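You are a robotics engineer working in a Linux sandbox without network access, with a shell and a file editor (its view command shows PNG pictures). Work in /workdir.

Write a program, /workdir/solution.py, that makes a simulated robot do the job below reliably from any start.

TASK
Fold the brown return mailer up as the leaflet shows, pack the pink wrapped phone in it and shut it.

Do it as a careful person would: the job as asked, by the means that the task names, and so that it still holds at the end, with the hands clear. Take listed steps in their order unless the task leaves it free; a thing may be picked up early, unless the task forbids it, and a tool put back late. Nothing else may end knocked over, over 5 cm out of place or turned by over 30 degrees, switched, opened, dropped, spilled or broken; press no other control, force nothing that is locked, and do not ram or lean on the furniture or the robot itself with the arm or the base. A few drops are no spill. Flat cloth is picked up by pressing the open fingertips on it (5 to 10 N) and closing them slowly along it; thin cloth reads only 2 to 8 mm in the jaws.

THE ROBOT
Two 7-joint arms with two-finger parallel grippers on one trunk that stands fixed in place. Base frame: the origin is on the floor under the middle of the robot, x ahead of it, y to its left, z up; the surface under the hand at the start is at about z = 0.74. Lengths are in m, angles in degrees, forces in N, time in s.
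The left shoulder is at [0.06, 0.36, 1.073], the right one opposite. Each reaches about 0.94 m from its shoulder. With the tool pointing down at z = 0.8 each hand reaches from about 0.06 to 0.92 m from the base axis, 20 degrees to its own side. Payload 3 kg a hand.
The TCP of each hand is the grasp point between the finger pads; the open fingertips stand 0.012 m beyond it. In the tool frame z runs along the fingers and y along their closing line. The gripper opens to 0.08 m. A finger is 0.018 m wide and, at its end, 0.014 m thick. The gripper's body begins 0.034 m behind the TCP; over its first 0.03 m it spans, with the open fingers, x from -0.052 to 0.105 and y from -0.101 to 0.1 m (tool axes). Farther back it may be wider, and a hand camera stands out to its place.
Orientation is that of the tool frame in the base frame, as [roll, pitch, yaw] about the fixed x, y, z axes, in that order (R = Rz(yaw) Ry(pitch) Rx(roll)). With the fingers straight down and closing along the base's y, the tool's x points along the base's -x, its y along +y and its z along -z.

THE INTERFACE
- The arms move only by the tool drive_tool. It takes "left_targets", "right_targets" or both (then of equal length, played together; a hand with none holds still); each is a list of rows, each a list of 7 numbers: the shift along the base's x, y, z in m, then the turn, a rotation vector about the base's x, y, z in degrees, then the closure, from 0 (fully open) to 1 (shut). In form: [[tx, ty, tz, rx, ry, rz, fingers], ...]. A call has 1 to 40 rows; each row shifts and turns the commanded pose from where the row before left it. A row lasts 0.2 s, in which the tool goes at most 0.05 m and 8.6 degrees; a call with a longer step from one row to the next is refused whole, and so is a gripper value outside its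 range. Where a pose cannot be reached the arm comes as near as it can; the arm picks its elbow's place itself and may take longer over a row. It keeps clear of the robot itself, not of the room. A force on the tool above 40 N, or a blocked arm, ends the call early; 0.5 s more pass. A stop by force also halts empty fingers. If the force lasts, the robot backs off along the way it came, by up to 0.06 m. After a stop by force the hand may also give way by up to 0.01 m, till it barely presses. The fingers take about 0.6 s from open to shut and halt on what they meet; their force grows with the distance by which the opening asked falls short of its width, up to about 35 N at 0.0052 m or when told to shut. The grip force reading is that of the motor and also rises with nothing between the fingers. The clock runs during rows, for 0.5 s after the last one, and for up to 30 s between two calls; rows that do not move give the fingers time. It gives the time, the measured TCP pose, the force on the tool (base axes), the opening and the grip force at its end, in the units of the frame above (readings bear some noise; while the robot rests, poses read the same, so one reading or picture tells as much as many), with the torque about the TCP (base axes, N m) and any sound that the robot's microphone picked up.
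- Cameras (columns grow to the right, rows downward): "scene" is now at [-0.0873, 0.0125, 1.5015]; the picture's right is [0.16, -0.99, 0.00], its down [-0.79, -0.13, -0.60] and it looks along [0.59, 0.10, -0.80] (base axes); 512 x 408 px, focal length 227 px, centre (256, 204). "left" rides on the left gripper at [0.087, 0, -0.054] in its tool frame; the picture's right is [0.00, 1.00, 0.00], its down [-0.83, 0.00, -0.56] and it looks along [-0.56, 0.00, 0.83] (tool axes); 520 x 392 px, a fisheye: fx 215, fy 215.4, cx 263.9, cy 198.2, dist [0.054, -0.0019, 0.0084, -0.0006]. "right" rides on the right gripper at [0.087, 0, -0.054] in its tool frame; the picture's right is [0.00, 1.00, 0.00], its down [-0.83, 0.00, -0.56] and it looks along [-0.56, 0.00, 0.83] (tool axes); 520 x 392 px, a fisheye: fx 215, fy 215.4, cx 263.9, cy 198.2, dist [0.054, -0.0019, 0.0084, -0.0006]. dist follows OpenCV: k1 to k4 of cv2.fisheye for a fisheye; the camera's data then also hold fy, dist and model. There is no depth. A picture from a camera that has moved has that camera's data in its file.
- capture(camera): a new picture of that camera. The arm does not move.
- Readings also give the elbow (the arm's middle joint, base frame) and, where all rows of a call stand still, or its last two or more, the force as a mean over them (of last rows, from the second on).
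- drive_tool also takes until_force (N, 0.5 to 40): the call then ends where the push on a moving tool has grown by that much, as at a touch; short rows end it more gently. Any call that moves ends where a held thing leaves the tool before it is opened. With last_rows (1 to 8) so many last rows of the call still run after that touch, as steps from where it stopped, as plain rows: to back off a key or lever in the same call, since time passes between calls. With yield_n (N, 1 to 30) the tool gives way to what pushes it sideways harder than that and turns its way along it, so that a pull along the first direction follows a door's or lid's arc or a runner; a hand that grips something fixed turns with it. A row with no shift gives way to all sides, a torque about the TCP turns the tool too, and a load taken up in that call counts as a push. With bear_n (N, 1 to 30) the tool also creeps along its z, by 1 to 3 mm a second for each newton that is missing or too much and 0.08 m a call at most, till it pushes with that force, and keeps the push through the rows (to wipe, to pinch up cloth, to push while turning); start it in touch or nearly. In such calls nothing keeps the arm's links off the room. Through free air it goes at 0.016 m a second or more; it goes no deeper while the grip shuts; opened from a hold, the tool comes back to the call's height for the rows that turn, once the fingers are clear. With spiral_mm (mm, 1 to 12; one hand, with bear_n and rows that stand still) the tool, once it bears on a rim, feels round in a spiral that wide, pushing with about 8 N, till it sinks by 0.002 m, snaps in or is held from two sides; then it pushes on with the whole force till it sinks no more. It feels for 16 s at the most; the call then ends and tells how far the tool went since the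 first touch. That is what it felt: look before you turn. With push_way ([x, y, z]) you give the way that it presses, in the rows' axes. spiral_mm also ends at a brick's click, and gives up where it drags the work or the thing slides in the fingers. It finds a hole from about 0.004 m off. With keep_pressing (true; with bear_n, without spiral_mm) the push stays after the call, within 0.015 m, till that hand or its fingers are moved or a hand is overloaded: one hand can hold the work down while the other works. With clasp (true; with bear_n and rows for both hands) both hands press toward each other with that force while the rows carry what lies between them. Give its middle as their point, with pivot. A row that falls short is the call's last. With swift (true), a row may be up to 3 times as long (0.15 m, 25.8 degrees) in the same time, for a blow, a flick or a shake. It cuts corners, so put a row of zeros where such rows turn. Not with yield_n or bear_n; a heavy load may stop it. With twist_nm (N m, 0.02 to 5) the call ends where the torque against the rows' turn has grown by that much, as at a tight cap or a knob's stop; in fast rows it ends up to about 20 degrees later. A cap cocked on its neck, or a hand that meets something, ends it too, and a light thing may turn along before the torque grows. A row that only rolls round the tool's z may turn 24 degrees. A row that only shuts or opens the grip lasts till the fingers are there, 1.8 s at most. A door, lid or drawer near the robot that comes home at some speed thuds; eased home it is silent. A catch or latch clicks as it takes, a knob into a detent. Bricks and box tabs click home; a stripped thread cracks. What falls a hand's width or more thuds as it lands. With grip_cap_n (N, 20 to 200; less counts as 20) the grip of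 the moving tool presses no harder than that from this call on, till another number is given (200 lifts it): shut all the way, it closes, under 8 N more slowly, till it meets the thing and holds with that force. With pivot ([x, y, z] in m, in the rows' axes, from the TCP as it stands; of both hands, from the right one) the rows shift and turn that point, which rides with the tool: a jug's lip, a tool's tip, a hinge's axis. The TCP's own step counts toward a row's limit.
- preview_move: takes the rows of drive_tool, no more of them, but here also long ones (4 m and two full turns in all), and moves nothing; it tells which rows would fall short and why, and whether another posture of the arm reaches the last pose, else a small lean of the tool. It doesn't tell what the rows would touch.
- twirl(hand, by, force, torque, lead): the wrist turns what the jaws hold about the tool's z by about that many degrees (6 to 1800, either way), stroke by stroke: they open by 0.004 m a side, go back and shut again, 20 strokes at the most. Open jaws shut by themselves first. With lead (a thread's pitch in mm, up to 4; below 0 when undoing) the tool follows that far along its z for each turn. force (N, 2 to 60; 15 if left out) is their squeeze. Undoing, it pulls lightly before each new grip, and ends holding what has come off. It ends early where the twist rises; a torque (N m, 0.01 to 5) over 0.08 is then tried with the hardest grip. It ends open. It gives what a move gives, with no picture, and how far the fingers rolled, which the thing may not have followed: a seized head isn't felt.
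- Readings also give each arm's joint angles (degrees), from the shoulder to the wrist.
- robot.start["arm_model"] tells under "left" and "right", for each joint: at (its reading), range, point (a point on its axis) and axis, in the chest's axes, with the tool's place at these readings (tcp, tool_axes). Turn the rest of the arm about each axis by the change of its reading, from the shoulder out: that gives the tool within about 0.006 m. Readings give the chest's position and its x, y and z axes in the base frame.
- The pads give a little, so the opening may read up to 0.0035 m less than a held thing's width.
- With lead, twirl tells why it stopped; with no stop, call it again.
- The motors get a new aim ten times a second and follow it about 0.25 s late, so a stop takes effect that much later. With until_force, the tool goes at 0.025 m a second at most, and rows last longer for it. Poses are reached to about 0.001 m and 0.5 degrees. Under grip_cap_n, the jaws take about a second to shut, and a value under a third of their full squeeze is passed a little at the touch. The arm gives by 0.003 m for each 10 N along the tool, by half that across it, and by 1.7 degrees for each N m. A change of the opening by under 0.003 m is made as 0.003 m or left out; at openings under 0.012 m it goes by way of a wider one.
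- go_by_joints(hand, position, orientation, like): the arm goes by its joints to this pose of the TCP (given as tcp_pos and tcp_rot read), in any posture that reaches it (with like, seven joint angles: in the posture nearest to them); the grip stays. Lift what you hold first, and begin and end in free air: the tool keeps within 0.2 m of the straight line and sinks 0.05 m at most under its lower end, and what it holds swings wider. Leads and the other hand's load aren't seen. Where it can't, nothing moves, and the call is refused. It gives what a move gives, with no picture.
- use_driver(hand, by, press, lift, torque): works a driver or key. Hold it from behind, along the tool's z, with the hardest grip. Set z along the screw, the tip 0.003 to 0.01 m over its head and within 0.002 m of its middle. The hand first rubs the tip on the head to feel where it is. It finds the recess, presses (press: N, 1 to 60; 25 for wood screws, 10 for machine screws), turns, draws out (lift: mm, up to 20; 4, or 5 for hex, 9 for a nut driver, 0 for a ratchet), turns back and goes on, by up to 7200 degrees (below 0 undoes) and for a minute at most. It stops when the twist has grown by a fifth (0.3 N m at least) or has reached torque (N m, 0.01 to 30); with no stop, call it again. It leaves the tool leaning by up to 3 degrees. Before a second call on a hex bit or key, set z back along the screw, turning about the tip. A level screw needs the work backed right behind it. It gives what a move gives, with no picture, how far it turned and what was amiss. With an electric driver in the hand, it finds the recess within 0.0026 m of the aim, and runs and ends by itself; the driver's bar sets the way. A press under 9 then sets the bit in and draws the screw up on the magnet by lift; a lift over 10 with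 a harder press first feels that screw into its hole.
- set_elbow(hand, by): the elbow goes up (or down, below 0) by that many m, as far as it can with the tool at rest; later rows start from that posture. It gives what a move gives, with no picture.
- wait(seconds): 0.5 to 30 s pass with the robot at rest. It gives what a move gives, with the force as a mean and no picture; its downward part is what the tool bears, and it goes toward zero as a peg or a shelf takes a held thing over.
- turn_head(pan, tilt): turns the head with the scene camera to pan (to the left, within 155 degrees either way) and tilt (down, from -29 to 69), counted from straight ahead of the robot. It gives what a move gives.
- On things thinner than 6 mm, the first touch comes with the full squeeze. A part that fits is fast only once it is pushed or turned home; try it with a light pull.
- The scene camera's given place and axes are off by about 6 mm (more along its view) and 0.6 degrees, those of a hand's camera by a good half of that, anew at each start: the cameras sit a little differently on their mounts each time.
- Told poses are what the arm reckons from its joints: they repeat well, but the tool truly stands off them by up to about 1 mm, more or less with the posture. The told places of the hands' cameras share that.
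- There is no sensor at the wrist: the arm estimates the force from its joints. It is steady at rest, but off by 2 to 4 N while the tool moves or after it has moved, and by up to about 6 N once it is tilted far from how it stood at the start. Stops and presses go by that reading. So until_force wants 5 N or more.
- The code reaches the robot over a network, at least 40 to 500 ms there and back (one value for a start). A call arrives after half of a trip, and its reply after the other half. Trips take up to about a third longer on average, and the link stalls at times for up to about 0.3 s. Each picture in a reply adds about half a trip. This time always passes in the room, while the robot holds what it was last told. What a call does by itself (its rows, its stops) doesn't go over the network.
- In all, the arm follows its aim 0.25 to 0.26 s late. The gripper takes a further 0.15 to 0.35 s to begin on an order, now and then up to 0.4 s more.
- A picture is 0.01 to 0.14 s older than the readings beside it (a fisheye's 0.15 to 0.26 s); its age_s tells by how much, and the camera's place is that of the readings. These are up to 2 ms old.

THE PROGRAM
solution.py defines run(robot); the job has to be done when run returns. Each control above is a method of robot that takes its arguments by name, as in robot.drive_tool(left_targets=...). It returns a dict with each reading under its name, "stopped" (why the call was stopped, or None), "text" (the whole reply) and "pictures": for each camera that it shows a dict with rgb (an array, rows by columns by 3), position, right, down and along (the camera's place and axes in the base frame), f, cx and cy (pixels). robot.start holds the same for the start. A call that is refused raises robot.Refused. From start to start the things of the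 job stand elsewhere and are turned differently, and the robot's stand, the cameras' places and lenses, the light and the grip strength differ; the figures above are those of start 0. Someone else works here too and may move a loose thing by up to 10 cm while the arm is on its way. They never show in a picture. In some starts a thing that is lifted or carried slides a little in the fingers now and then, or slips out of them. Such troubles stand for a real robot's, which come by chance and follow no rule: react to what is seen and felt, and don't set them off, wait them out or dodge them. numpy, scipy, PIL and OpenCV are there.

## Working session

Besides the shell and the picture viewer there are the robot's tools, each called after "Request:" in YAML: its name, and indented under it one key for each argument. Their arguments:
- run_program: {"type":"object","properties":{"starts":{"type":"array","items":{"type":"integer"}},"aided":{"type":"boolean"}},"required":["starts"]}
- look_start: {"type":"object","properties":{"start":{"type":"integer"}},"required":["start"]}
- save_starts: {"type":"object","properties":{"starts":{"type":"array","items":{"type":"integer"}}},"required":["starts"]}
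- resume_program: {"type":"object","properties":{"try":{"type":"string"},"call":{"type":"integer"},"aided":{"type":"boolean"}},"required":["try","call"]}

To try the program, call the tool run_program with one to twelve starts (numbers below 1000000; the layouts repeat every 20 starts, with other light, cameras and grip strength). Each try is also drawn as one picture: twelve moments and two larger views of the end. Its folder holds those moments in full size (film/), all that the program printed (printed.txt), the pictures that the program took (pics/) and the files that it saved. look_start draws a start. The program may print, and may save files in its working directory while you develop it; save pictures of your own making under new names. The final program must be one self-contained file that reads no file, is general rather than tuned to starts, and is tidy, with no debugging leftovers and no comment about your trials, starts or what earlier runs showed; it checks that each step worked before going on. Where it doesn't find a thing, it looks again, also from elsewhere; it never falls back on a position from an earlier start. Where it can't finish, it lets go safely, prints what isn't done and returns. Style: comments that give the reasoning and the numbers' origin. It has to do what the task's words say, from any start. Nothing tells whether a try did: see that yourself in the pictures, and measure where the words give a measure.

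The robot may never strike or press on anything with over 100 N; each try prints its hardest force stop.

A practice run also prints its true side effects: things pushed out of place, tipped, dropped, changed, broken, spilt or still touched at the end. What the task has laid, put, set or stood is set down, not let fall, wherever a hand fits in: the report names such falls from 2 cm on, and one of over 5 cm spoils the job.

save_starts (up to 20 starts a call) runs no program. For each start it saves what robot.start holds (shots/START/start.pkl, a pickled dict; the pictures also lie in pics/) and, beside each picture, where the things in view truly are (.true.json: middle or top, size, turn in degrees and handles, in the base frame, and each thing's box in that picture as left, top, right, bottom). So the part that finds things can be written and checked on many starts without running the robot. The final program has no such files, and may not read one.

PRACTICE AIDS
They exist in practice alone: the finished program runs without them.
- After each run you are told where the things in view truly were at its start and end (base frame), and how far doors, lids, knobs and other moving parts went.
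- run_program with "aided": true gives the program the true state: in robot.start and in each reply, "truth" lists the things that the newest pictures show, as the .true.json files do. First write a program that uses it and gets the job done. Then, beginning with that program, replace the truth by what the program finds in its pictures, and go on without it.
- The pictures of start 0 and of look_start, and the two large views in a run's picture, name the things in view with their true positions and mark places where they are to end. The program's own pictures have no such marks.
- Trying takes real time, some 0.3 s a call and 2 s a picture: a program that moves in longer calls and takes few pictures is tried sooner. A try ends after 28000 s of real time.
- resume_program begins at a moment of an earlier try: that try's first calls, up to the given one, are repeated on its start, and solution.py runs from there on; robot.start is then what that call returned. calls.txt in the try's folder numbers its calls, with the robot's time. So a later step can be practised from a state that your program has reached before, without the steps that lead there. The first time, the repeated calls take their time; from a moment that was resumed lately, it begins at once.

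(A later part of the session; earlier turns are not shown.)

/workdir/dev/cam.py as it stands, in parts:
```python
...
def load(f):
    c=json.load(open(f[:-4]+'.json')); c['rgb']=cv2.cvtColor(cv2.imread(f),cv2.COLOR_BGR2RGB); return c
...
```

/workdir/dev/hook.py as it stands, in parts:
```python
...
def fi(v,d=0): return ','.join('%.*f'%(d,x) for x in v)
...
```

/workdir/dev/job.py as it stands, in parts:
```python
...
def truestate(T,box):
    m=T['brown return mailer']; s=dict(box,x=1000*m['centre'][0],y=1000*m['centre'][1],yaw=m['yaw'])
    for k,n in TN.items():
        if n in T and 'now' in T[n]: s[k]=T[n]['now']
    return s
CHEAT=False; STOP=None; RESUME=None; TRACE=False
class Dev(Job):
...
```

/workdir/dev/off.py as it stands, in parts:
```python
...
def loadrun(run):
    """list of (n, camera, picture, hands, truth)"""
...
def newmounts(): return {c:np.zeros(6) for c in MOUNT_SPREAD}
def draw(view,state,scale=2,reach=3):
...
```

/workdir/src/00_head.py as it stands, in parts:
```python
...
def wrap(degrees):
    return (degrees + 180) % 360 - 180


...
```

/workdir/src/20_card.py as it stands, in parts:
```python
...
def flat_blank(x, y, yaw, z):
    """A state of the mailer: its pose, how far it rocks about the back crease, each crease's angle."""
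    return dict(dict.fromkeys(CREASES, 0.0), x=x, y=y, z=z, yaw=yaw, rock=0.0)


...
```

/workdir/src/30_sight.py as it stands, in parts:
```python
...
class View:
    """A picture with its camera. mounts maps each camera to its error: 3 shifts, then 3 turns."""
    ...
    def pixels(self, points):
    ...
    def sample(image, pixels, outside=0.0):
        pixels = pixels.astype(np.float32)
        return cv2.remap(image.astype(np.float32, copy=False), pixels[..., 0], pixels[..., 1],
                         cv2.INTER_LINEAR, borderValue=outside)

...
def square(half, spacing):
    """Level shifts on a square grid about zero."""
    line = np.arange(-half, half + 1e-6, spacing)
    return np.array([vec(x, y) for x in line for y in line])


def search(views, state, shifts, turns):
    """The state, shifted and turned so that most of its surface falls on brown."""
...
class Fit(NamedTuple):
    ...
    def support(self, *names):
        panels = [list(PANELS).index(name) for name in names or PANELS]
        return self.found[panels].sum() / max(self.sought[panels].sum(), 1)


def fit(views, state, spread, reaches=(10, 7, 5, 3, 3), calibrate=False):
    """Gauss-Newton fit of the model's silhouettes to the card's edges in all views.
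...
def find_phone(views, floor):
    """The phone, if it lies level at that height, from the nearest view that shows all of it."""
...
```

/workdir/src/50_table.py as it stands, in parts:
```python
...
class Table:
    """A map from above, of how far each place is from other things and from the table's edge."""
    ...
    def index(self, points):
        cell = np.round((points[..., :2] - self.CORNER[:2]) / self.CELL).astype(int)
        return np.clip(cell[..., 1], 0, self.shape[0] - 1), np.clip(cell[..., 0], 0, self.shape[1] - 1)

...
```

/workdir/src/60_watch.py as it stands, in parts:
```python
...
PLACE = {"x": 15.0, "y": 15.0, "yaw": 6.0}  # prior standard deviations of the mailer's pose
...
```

```bash
cd /workdir; cat > tmp/lg.py <<'E'
import sys,json,glob,numpy as np
from scipy.spatial.transform import Rotation
run=glob.glob('/workdir/runs/'+sys.argv[1]+'*')[0]; a,b=int(sys.argv[2]),int(sys.argv[3])
SHORT={'left ':'L','right ':'R','front ':'f','back ':'b','outer wall':'out','inner wall':'inn','wall top':'top','lid wing':'wing','tuck flap':'tuck'}
def short(n):
    n=n.replace('brown return mailer ','')
    for k,v in SHORT.items(): n=n.replace(k,v)
    return n
f=lambda v,d=0:','.join('%.*f'%(d,x) for x in v)
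shown={}; M=None; prev={}
for l in open(run+'/log.jsonl'):
    e=json.loads(l); ch=[]
    for t in e.get('truth',[]):
        k=short(t['name'])
        if k=='brown return mailer': M=t
        if 'now' in t and abs(t['now']-shown.get(k,0))>1.5 and e['n']>=a: ch.append('%s=%d'%(k,round(t['now']))); shown[k]=t['now']
    if not a<=e['n']<=b or 'left_tcp_pos' not in e or e['call']=='capture': continue
    o=np.array([0,0,740.]); R=np.eye(3)
    if M and '-b' not in sys.argv: o[:2]=np.multiply(M['centre'][:2],1000); R=Rotation.from_euler('z',M['yaw'],degrees=True).as_matrix()
    s=''
    for h in('left','right'):
        x='%s:%s F%s w%.0f'%(h[0],f(R.T@(np.multiply(e[h+'_tcp_pos'],1000)-o)),f(R.T@e[h+'_ft_force']),1000*e[h+'_gripper_width'])
        if '-q' in sys.argv: x+=' q'+f(e[h+'_joint angles'])
        if x!=prev.get(h): s+=x+' '
        prev[h]=x
    print(e['n'],e['call'][:4],'%.0f'%e['t'],s,*ch,'|',M and f([*np.multiply(M['centre'][:2],1000),M['yaw']]),*[x[:200] for x in e['extra'] if x!='stopped: no'])
E
python3 tmp/lg.py 087 73 80 -q
```

```text
74 driv 99 l:21,80,89 F-0,0,-0 w64 q47,14,-26,144,64,30,-126 r:17,-89,219 F0,-0,-1 w46 q24,9,17,127,2,39,14  | 461,111,0 right hand out of reach, approached as far as the arm can: row 10 (row 10: the arm would meet the other arm; short by 0.002 m and 4.0 degrees) left joints allow a turn about the tool's z of: [80.0, -50.0] right joints allow a turn about the tool's z of: [0.0, -130.0]
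75 driv 100 l:20,79,89 F-0,0,-0 w78 q47,14,-26,144,64,30,-126 r:17,-90,219 F0,-1,-1 w46 q24,9,17,127,2,39,14  | 461,111,0 left joints allow a turn about the tool's z of: [80.0, -50.0]
76 driv 102 l:21,100,221 F-1,-0,-1 w78 q44,-10,-29,149,27,38,-97  | 461,111,0 left joints allow a turn about the tool's z of: [170.0, -220.0]
77 driv 105 l:-31,268,336 F-2,-0,-2 w78 q23,-35,-24,149,-15,65,-80 r:17,-90,219 F-0,0,-0 w46 q24,9,17,127,2,39,14  | 461,111,0 left joints allow a turn about the tool's z of: [170.0, -270.0]
78 go_b 106 l:-31,269,336 F-2,-1,-2 w78 q21,-34,-22,149,-14,64,-81 r:17,-89,219 F-0,1,-0 w46 q24,9,17,127,2,39,14  | 461,111,0
79 driv 109 l:-1,207,221 F-1,0,-1 w78 q33,-18,-31,154,4,40,-90 r:-1,-113,220 F0,1,0 w80 q17,4,23,134,13,35,-60  | 461,111,0 left joints allow a turn about the tool's z of: [160.0, -220.0] right joints allow a turn about the tool's z of: [180.0, -150.0]
```

```bash
cd /workdir; python3 tmp/lg.py 087 8 72 -b | sed 's/left joints allow.*//; s/right joints allow.*//'
```

```text
8 turn 10 l:430,380,334 F-2,-1,1 w80 r:430,-380,335 F0,-1,-1 w80  | 426,65,-17
12 driv 14 l:438,268,220 F-1,-0,-1 w80 r:439,-51,220 F1,1,-1 w80  | 426,65,-17 
16 driv 17 l:466,205,76 F-2,-0,-1 w0 r:419,46,77 F0,0,-0 w0  | 426,65,-17 
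17 driv 18 l:467,205,36 F-1,-0,-1 w0 r:419,47,37 F0,-1,-1 w0  | 426,65,-17 
18 driv 20 l:467,204,24 F-1,-1,0 w0 r:419,47,24 F1,0,-2 w0  | 426,65,-17 
19 driv 20 l:467,204,22 F1,0,0 w0 r:419,47,22 F1,0,-1 w0  | 426,65,-17 
20 driv 22 l:467,204,19 F-1,-1,-1 w0 r:419,47,19 F1,1,-1 w0  | 426,65,-17 
21 driv 22 l:467,204,17 F-2,-0,-2 w0 r:419,46,17 F1,1,-1 w0  | 426,65,-17 
22 driv 24 l:467,204,17 F-3,0,3 w0 r:419,46,16 F-0,0,3 w0  | 426,64,-17 
23 driv 29 l:438,269,221 F-1,-0,-3 w80 r:438,-50,220 F0,-0,-2 w80  | 426,64,-17 
27 driv 33 l:438,269,221 F-2,-0,-1 w80 r:537,-108,98 F0,-0,0 w80  | 426,64,-17 
30 driv 35 l:438,269,221 F-1,-1,-1 w80 r:542,-113,22 F0,-1,-1 w80  | 426,64,-17 
31 driv 37 l:438,269,221 F-1,-1,-2 w80 r:542,-114,22 F0,-1,-1 w55  | 426,64,-17 
32 driv 38 r:542,-114,54 F1,-1,-2 w55  | 426,64,-17 
33 driv 40 l:438,269,221 F-2,-1,-1 w80 r:636,-168,54 F1,-0,-1 w55  | 426,64,-17 
34 driv 42 r:637,-168,22 F1,-2,-1 w55  | 426,64,-17 
35 driv 43 l:438,269,221 F-1,-1,-1 w80 r:637,-168,23 F1,-2,-0 w64  | 426,64,-17 
36 driv 45 l:438,269,221 F-1,-1,-2 w80 r:637,-167,72 F0,-1,-1 w64  | 426,64,-17 
37 driv 49 l:439,266,221 F-1,-1,1 w80 r:439,-53,220 F1,-1,-0 w80  | 426,64,-17 
41 driv 54 l:439,266,221 F-1,-1,-0 w80 r:626,-148,97 F-0,-1,-1 w80  | 426,64,-17 
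44 driv 57 l:439,266,221 F-0,-0,1 w80 r:636,-165,97 F0,-1,-2 w80  | 426,64,-17 
47 driv 59 l:439,266,221 F-0,0,1 w80 r:638,-166,23 F0,-0,-1 w80  | 426,64,-17 
48 driv 61 l:439,266,221 F0,0,1 w80 r:638,-166,23 F-1,-0,1 w55  | 426,64,-17 
49 driv 62 l:439,266,221 F-0,0,1 w80 r:637,-166,54 F-0,-1,-2 w55  | 426,64,-17 
50 driv 63 r:636,-169,54 F0,0,-2 w55  | 426,64,-17 
51 driv 65 r:637,-169,23 F1,-1,-1 w55  | 426,64,-17 
52 driv 66 r:636,-169,23 F1,-1,-1 w64  | 426,64,-17 
53 driv 68 l:439,266,221 F-1,1,1 w80 r:636,-169,72 F0,-1,-2 w64  | 426,64,-17 
54 driv 70 l:430,380,336 F-1,-1,-2 w80 r:636,-169,72 F0,-0,-2 w64  | 426,64,-17 
55 go_b 71 l:430,380,336 F-1,-0,-2 w80 r:636,-170,72 F1,-1,-0 w64  | 426,64,-17
56 driv 76 l:438,267,221 F-1,-2,-2 w80 r:438,-54,219 F1,-1,-1 w80  | 426,64,-17 
60 driv 79 l:499,307,83 F-0,-1,-1 w58 r:393,-43,83 F2,-1,-0 w58  | 426,64,-17 
64 driv 82 l:500,308,13 F0,-1,-2 w58 r:393,-42,12 F2,-0,-1 w58  | 426,64,-17 
65 driv 84 l:497,300,20 F0,2,-2 w58 r:395,-34,18 F0,-5,-2 w58  | 427,66,-17 
66 driv 88 l:460,355,19 F0,3,-0 w58 r:459,6,18 F1,-5,-1 w58  | 461,111,0 
67 driv 89 l:460,363,57 F0,-0,-1 w58 r:460,-2,56 F0,-1,-1 w58  | 461,111,0 
68 driv 92 l:430,380,335 F-1,-1,-1 w80 r:459,-2,56 F0,-0,-1 w58  | 461,111,0 
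69 go_b 93 l:430,381,335 F-0,0,-1 w80 r:459,-2,56 F0,-0,-2 w58  | 461,111,0
70 driv 95 l:460,313,220 F-1,-0,1 w80 r:459,-6,220 F-0,-0,-1 w80  | 461,111,0 
```

View /workdir/runs/087_start17/film.png

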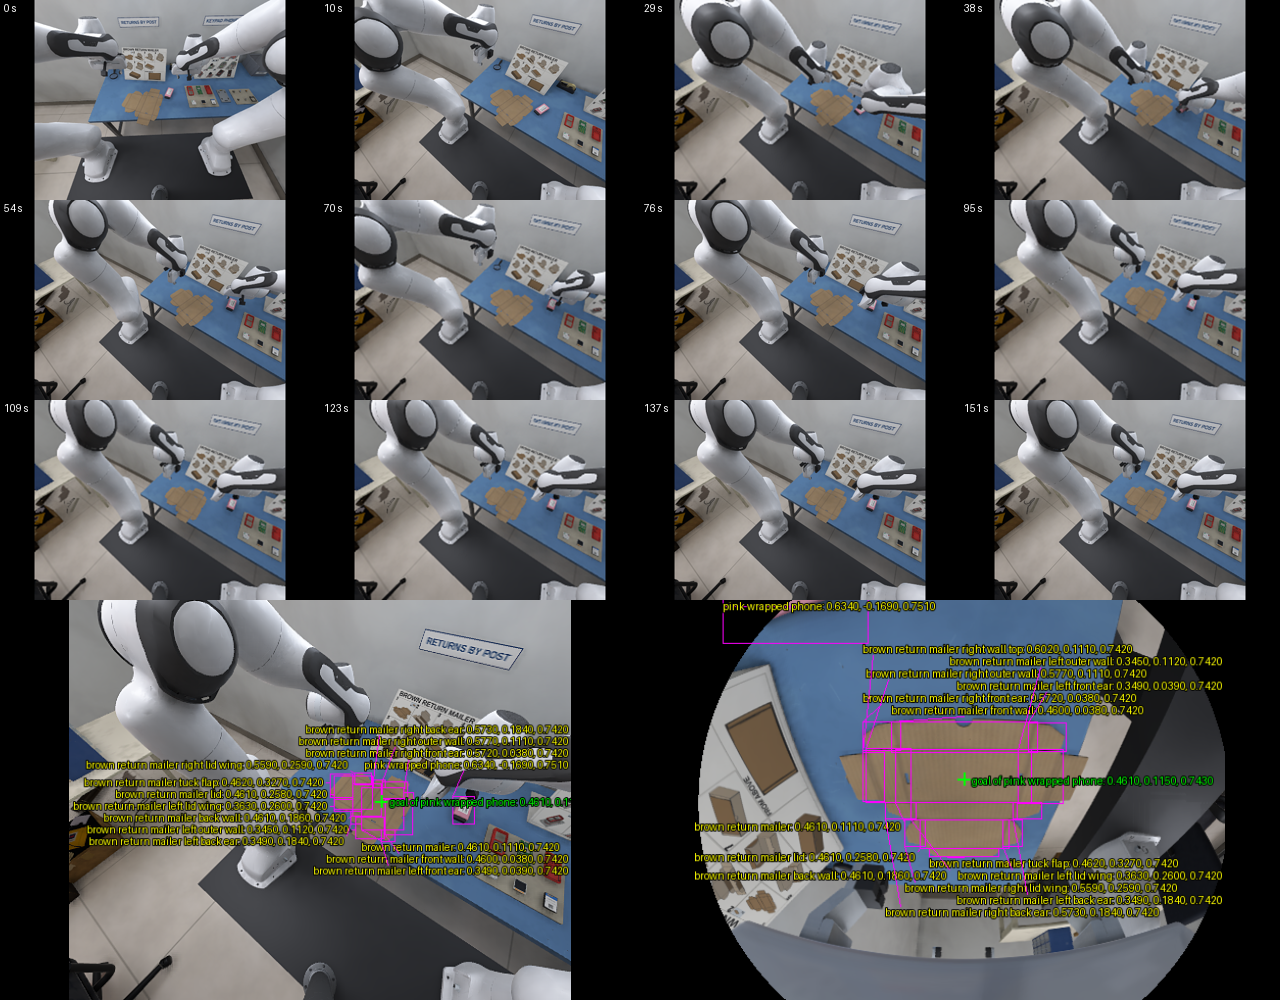

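```bash
cd /workdir; cat >> dev/off.py <<'E'
import pickle
def looks(run):
    """(entry, views, true state) for each look of a run"""
    D=loadrun(run); f=open(glob.glob('/workdir/runs/'+run)[0]+'/looks.pkl','rb'); out=[]
    while True:
        try: e=pickle.load(f)
        except EOFError: break
        d=[x for x in D if e['n']-2<=x[0]<=e['n']]
        if len(d)<3: continue
        out.append((e,[View(c,p,h,e['mounts']) for n,c,p,h,T in d],truestate(d[-1][4],e['box']) if 'brown return mailer' in d[-1][4] else None,d[-1][4]))
    return out
_j=open('/workdir/dev/job.py').read(); exec(_j[:_j.index('CHEAT=False')])
E
cat > tmp/d3.py <<'E'
exec(open('/workdir/dev/off.py').read())
run='087_start17'; D=loadrun(run); L=looks(run); M=L[0][0]['mounts']; ims=[]
for n,c,p,h,T in D:
    if n>60: break
    v=View(c,p,h,M); ph=find_phone([v],740); tp=T['pink wrapped phone']
    print(n,c,ph and fi([*(ph.middle[:2]-np.multiply(tp['centre'][:2],1000)),wrap(2*(ph.yaw-tp['yaw']))/2]),end=' | ')
    if n in(5,6,7,38,39,40):
        im=draw(v,truestate(T,L[0][0]['box']),1.25); pk=cv2.resize(v.pink.astype(np.uint8),im.shape[1::-1],interpolation=0)>0; im[pk]=(255,0,255); ims.append(cv2.resize(im,(650,500)))
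cv2.imwrite('tmp/b.png',np.vstack([np.hstack(ims[:3]),np.hstack(ims[3:])]))
E
python3 tmp/d3.py
```

```text
5 scene 2,0,0 | 6 left 2,-1,1 | 7 right -1,3,0 | 9 scene 3,-0,0 | 10 left 2,-0,1 | 11 right -1,3,0 | 13 scene None | 14 left 1,-1,1 | 15 right -1,1,0 | 24 scene None | 25 left 3,-0,-0 | 26 right 4,-1,0 | 28 scene None | 29 right 3,0,0 | 38 scene None | 39 left None | 40 right -8,19,22 | 42 scene None | 43 right 2,3,-0 | 45 scene None | 46 right 3,2,-0 | 57 scene None | 58 left None | 59 right None | 
```

View /workdir/tmp/b.png

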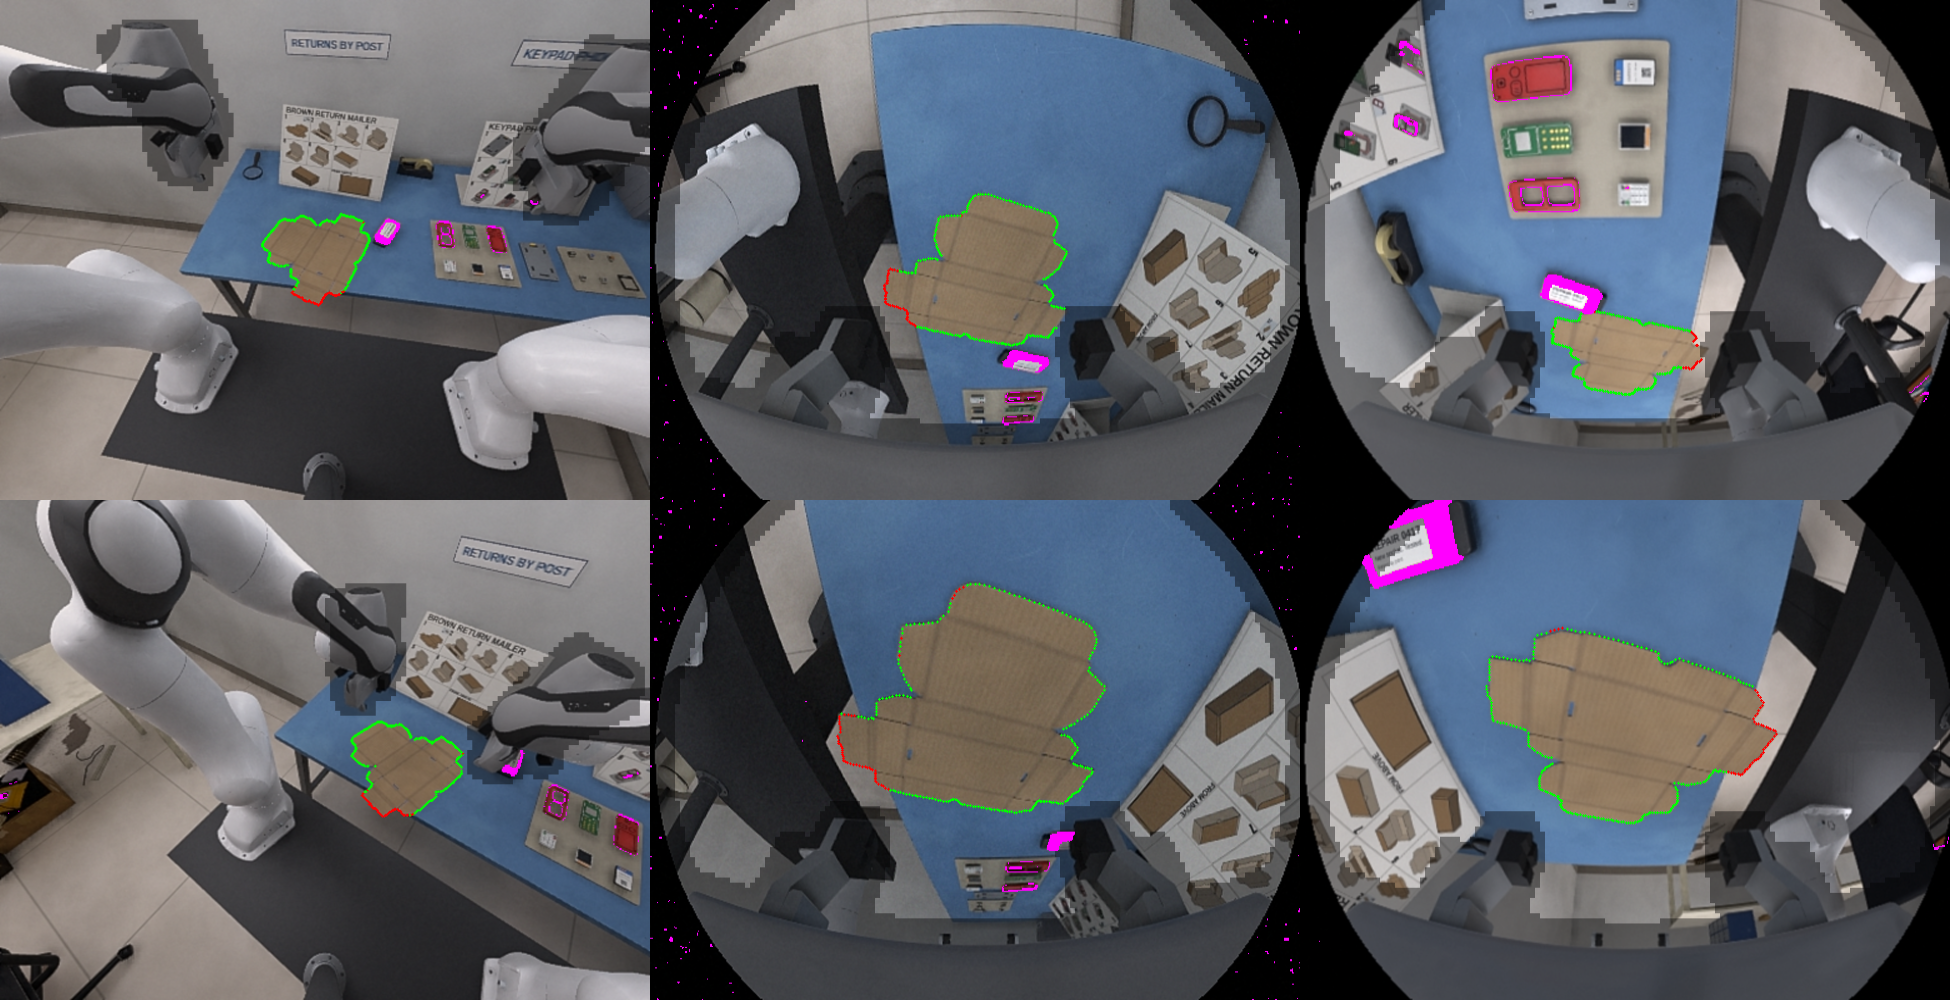

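```bash
cd /workdir; cat > tmp/d4.py <<'E'
exec(open('/workdir/dev/off.py').read())
for run in sys.argv[1:]:
    D=loadrun(run)[:3]; M=newmounts(); views=[View(c,p,h,M) for n,c,p,h,T in D]; height=740; m=D[-1][4]['brown return mailer']
    e=lambda s:fi([s['x']-1000*m['centre'][0],s['y']-1000*m['centre'][1],wrap(s['yaw']-m['yaw'])])
    table=Table(views,height); cells=table.cells[::2,::2][table.things[::2,::2]]
    cells = cells[views[-3].sample(views[-3].evidence, views[-3].pixels(cells + Z * height)[None])[0] > 0]
    for vs in(views[:1],views):
        t=time.time(); s=search(vs,flat_blank(0,0,0,height),cells,np.arange(-180,180,6)); a=e(s); s=search(views,s,square(15,5),np.arange(-6,7,3))
        for m_ in M.values(): m_[:]=0
        r=fit(views,s,PLACE,(10,7,5,3,3,3),calibrate=True); print(run,len(cells),a,e(s),e(r.state),'%.2f'%r.support(),find_phone(views,height),'%.1f'%(time.time()-t))
E
python3 tmp/d4.py 087_start17 086_start2 086_start15
```

```text
087_start17 1505 -46,65,-127 -41,80,-124 -37,80,-122 0.21 Phone(middle=array([ 540.4, -111.1,    0. ]), yaw=155.6411590576172) 0.7
087_start17 1505 -6,5,-1 -6,5,-1 -2,3,0 0.83 Phone(middle=array([ 535.6, -107.5,    0. ]), yaw=155.9506378173828) 2.1
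086_start2 1414 -11,9,-2 -1,-1,1 -3,-0,-0 0.99 Phone(middle=array([ 455. , -100.2,    0. ]), yaw=1.2970720529556274) 0.6
086_start2 1414 -1,-1,-2 -1,-1,1 -3,-0,-0 0.99 Phone(middle=array([ 455. , -100.2,    0. ]), yaw=1.2970720529556274) 1.8
086_start15 1249 -4,30,0 6,15,6 -1,-1,0 0.93 Phone(middle=array([813.6, -63.2,   0. ]), yaw=150.4871597290039) 0.5
086_start15 1249 6,0,0 1,0,0 -1,-2,0 0.93 Phone(middle=array([813.1, -63.9,   0. ]), yaw=150.46810913085938) 1.5
```

```bash
cd /workdir; python3 - <<'E'
import pickle
S=pickle.load(open('shots/0/start.pkl','rb'))
for h in('left','right'):
    m=S['arm_model'][h]
    print(h,[ (j['at'],j['range']) for j in (m['joints'] if 'joints' in m else m) ] if not isinstance(m,dict) or 'joints' in m else m.keys())
E
cat dev/fk.py | head -60; grep -h " q " runs/0[4-8]*/printed.txt | head -40
```

```text
left dict_keys(['at', 'range', 'point', 'axis', 'slides', 'tcp', 'tool_axes'])
right dict_keys(['at', 'range', 'point', 'axis', 'slides', 'tcp', 'tool_axes'])
import pickle, numpy as np
from scipy.spatial.transform import Rotation as Rot
np.set_printoptions(precision=3,suppress=True,linewidth=200)
S=pickle.load(open('/workdir/shots/16/start.pkl','rb'))
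AM=S['arm_model']; CH=np.array([0,0,1.073])
def fk(h,q):
    m=AM[h]; R=np.eye(3); t=np.zeros(3); P=[];A=[]
    for i in range(7):
        p=R@m['point'][i]+t; a=R@m['axis'][i]; P.append(p); A.append(a)
        D=Rot.from_rotvec(a*np.radians(q[i]-m['at'][i])).as_matrix(); R=D@R; t=D@(t-p)+p
    return np.array(P)+CH,np.array(A),R@m['tcp']+t+CH,R@np.array(m['tool_axes']).T
if __name__=='__main__':
    for h in AM: print(h,AM[h]['axis'],AM[h]['tcp'],AM[h]['tool_axes'])
    for h,q in (('left',[-6.6, 25.0, -0.6, 140.4, 43.6, 21.4, -137.5]),('right',[50.3, 60.6, 4.3, 69.6, -9.1, 54.5, 57.4])):
        P,A,t,R=fk(h,q); print(h); print(np.hstack([P,A])); print(t); print(R)
def ik(h,p,R,q0,fix=None,it=60):
    q=np.array(q0,float)
    for _ in range(it):
        P,A,t,Rc=fk(h,q); e=np.r_[p-t,Rot.from_matrix(R@Rc.T).as_rotvec()*0.3]
        J=np.vstack([np.cross(A,t-P).T,A.T*0.3])
        if fix is not None: J[:,fix]=0
        dq=J.T@np.linalg.solve(J@J.T+1e-5*np.eye(6),e); q+=np.degrees(dq*min(1,0.3/max(1e-9,abs(dq).max())))
        if np.linalg.norm(e)<1e-5: break
    return q,np.linalg.norm(e)
   q [-84.  44.  62. 152. -87.  46.  -2.] [  2.  72.  54.  80. -70.  65. -50.]
   q [-55.  50.  63. 148. -88.  52.  -8.] [-34.  40.  53. 144. -76.  40.  -5.]
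   q [-87.  43. 113. 154. -58.  76. -22.] [-29.  27.  84. 152. -50.  36.   8.]
   q [-48.  41.  48. 140. -68.  29.  42.] [-19.  53.  52. 132. -91.  26.  31.]
   q [-64.  54.  60. 138. -83.  45. -46.] [-20.  50.  55. 133. -76.  41.  21.]
   q [-65.  54.  59. 137. -82.  44. -48.] [-18.  51.  55. 132. -75.  42.  21.]
   q [-64.  54.  59. 137. -82.  45. -48.] [-19.  51.  55. 131. -75.  42.  20.]
   q [-63.  55.  59. 135. -81.  45. -49.] [-19.  52.  55. 130. -74.  42.  18.]
   q [-64.  55.  60. 136. -82.  46. -47.] [-19.  52.  55. 130. -74.  42.  17.]
   q [-65.  54.  59. 137. -82.  45. -45.] [-19.  52.  55. 130. -74.  42.  15.]
   q [ -84.   21.   76.  152. -112.   15.   95.] [113.  18. -72. 139.  24.  31.  23.]
   q [  56.  -17.  -48.  162.   23.   24. -103.] [113.  18. -72. 139.  24.  32.  23.]
   q [  73.   26.  -40.  146.   97.   31. -146.] [  58.   24.  -28.  139.   93.   40. -142.]
   q [  73.   26.  -40.  146.   97.   31. -146.] [  0.   3.  32. 133.  -2.  44.  33.]
   q [ -84.   21.   76.  152. -112.   15.   95.] [113.  18. -72. 139.  24.  31.  23.]
   q [  52.  -14.  -44.  160.   24.   30. -102.] [113.  18. -72. 139.  24.  32.  23.]
   q [  65.   24.  -34.  145.   88.   31. -139.] [  59.   24.  -30.  138.   93.   40. -142.]
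   q [  65.   24.  -34.  145.   88.   31. -139.] [  3.   3.  29. 133.  -2.  43.  33.]
   q [  51.   -9.  -50.  158.   31.   31. -116.] [ 24.  10.  13. 137.  -4.  34.  40.]
   q [  45.   24.  -47.  145.   77.   54. -157.] [ 17.  36.  28. 132.   0.  -1. -53.]
   q [ 88.   4. -77. 151.   7.  28.   4.] [-27.  14.  69. 149.  16.  10. -66.]
   q [ 128.  -46. -134.  152.  -52.   -1.  -52.] [-52.   9.  92. 152.  28.  14. -78.]
   q [ 131.  -45. -134.  151.  -55.   -1.  -47.] [-52.  10.  92. 153.  27.  14. -78.]
   q [ 131.  -45. -134.  151.  -55.   -1.  -47.] [ 11.  43.  11. 105. -13.  33.  34.]
   q [ 131.  -45. -134.  151.  -55.   -1.  -47.] [ 20.  34.  32. 117. -30.  37. -18.]
   q [ 69. -44. -86. 173. -37.  21. -67.] [ 12.  53.  36.  70.  -4.  87. -45.]
   q [ 105.  -87. -114.  140.  -26.   22.  -88.] [ 13.  27.  35. 116. -19.  40. -31.]
   q [ 40.  18.  -2. 112.  14.  58. -60.] [ -3. -20.  28. 154.  19.  43. -80.]
   q [ 45.  16.  -3. 127.   7.  35. -53.] [   3.   27.   11.  131.   92.   62. -156.]
   q [  32.   31.    0.  101.   12.   70. -158.] [  -2.  -12.    8.  167.   87.   71. -154.]
   q [  31.   31.    2.  102.   11.   70. -158.] [  -2.  -12.    8.  167.   87.   71. -154.]
   q [  31.   31.    2.  102.   11.   70. -158.] [-43. -14. 109. 149. -18.  21.  88.]
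   q [  32.   31.    0.  101.   12.   70. -158.] [  -2.  -12.    8.  167.   87.   71. -154.]
   q [  32.   31.    0.  102.   12.   70. -158.] [-62. -46. 127. 144.  -8.  -1.  91.]
   q [ 29.  46.  -9.  64.  16. 104. -75.] [  -2.  -17.    8.  168.   86.   72. -150.]
   q [ 28.  24. -22. 106.   9.  88. -93.] [  -2.  -17.    8.  168.   86.   72. -150.]
   q [ 28.  24. -22. 106.   9.  88. -93.] [ 27.  18.  14. 119.  -7.  43.  50.]
   q [ 41.  38.  -8. 104.  22.  73. -74.] [ 52.  15.  -1. 139. -62.  23. 113.]
['0.6,0.0,0.2', '0.4,0.0,-0.1'] q 19,-46,-27,155,-20,68,-83 | 19,-46,-27,156,-20,68,-83
['0.8,-0.1,-0.1', '-0.1,1.0,-0.2'] q 38,-10,-27,152,0,37,-78 | 45,4,-9,136,8,37,-60
```

```bash
cd /workdir; python3 - <<'E'
import pickle,numpy as np
S=pickle.load(open('shots/0/start.pkl','rb'))
m=S['arm_model']['left']; print(m['range']); print(np.round(m['point'],3).tolist()); print(np.round(m['axis'],2).tolist(), m['at'])
E
for r in 080 081 082 083; do tail -c 300 runs/${r}_start17/printed.txt | head -2; grep " q " runs/${r}_start17/printed.txt; done; python3 tmp/lg.py 087 1 4 -q -b| sed 's/left joints allow.*//; s/right joints allow.*//'
```

```text
[[-164.0, 164.0], [-99.0, 99.0], [-164.0, 164.0], [6.0, 174.0], [-164.0, 164.0], [-33.0, 179.0], [-209.0, 119.0]]
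[[0.06, 0.36, 0.0], [0.06, 0.36, 0.0], [0.02, 0.361, 0.313], [0.101, 0.361, 0.324], [0.465, 0.359, 0.175], [0.465, 0.359, 0.175], [0.553, 0.358, 0.068]]
[[0.0, 0.0, -1.0], [0.03, 1.0, 0.0], [0.13, -0.0, -0.99], [0.0, 1.0, -0.0], [-0.83, 0.01, 0.56], [0.01, 1.0, 0.0], [-0.0, 0.0, 1.0]] [1.67, -7.36, -1.41, 131.76, -0.22, 55.59, 0.38]
l:1,26,85 F-3,8,31 w60 r:1,-133,108 F1,2,-1 w60  | -0,-53,1 0 0
l80 l:1,23,84 F-3,8,37 w60 r:0,-133,109 F1,2,-1 w60  | -0,-53,1 0 0
   q [  31.   31.    2.  102.   11.   70. -158.] [  -2.  -12.    8.  167.   87.   71. -154.]
   q [  31.   31.    2.  102.   11.   70. -158.] [-43. -14. 109. 149. -18.  21.  88.]
-2,-57,1 0 0
l90 l:1,-2,60 F0,1,-1 w60 r:-0,-132,108 F1,1,-1 w60  | -2,-66,1 0 0
   q [  32.   31.    0.  101.   12.   70. -158.] [  -2.  -12.    8.  167.   87.   71. -154.]
   q [  32.   31.    0.  102.   12.   70. -158.] [-62. -46. 127. 144.  -8.  -1.  91.]
   q [ 29.  46.  -9.  64.  16. 104. -75.] [  -2.  -17.    8.  168.   86.   72. -150.]
   !! ['right hand out of reach, approached as far as the arm can: row 2 (row 2: the arm would meet the other arm; short by 0.02 m and 0.0 degrees)']
   q [ 29.  46.  -9.  64.  16. 104. -75.] [  -2.  -17.    8.  168.   86.   72. -150.]
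 0
l0 l:1,21,51 F0,1,3 w72 r:0,-133,108 F0,1,-1 w60 lid=89 tuck=90 | 1,-14,1 0 0
   q [ 28.  24. -22. 106.   9.  88. -93.] [  -2.  -17.    8.  168.   86.   72. -150.]
   q [ 28.  24. -22. 106.   9.  88. -93.] [ 27.  18.  14. 119.  -7.  43.  50.]
   q [ 41.  38.  -8. 104.  22.  73. -74.] [ 52.  15.  -1. 139. -62.  23. 113.]
1 driv 4 l:430,380,334 F0,0,1 w80 q17,-34,-18,149,-11,64,-84 r:430,-380,335 F-0,-1,-1 w80 q22,-35,-23,149,-14,64,-81  | 426,65,-17 
2 go_b 5 l:430,380,334 F-1,0,1 w80 q21,-34,-22,149,-14,64,-82  | 426,65,-17
3 go_b 6 l:430,380,334 F-2,-1,1 w80 q21,-34,-22,149,-14,64,-82 r:430,-380,335 F0,-1,-0 w80 q20,-34,-22,149,-13,64,-82  | 426,65,-17
4 turn 7 r:430,-380,335 F0,-1,-0 w80 q20,-34,-22,149,-14,64,-82  | 426,65,-17
```

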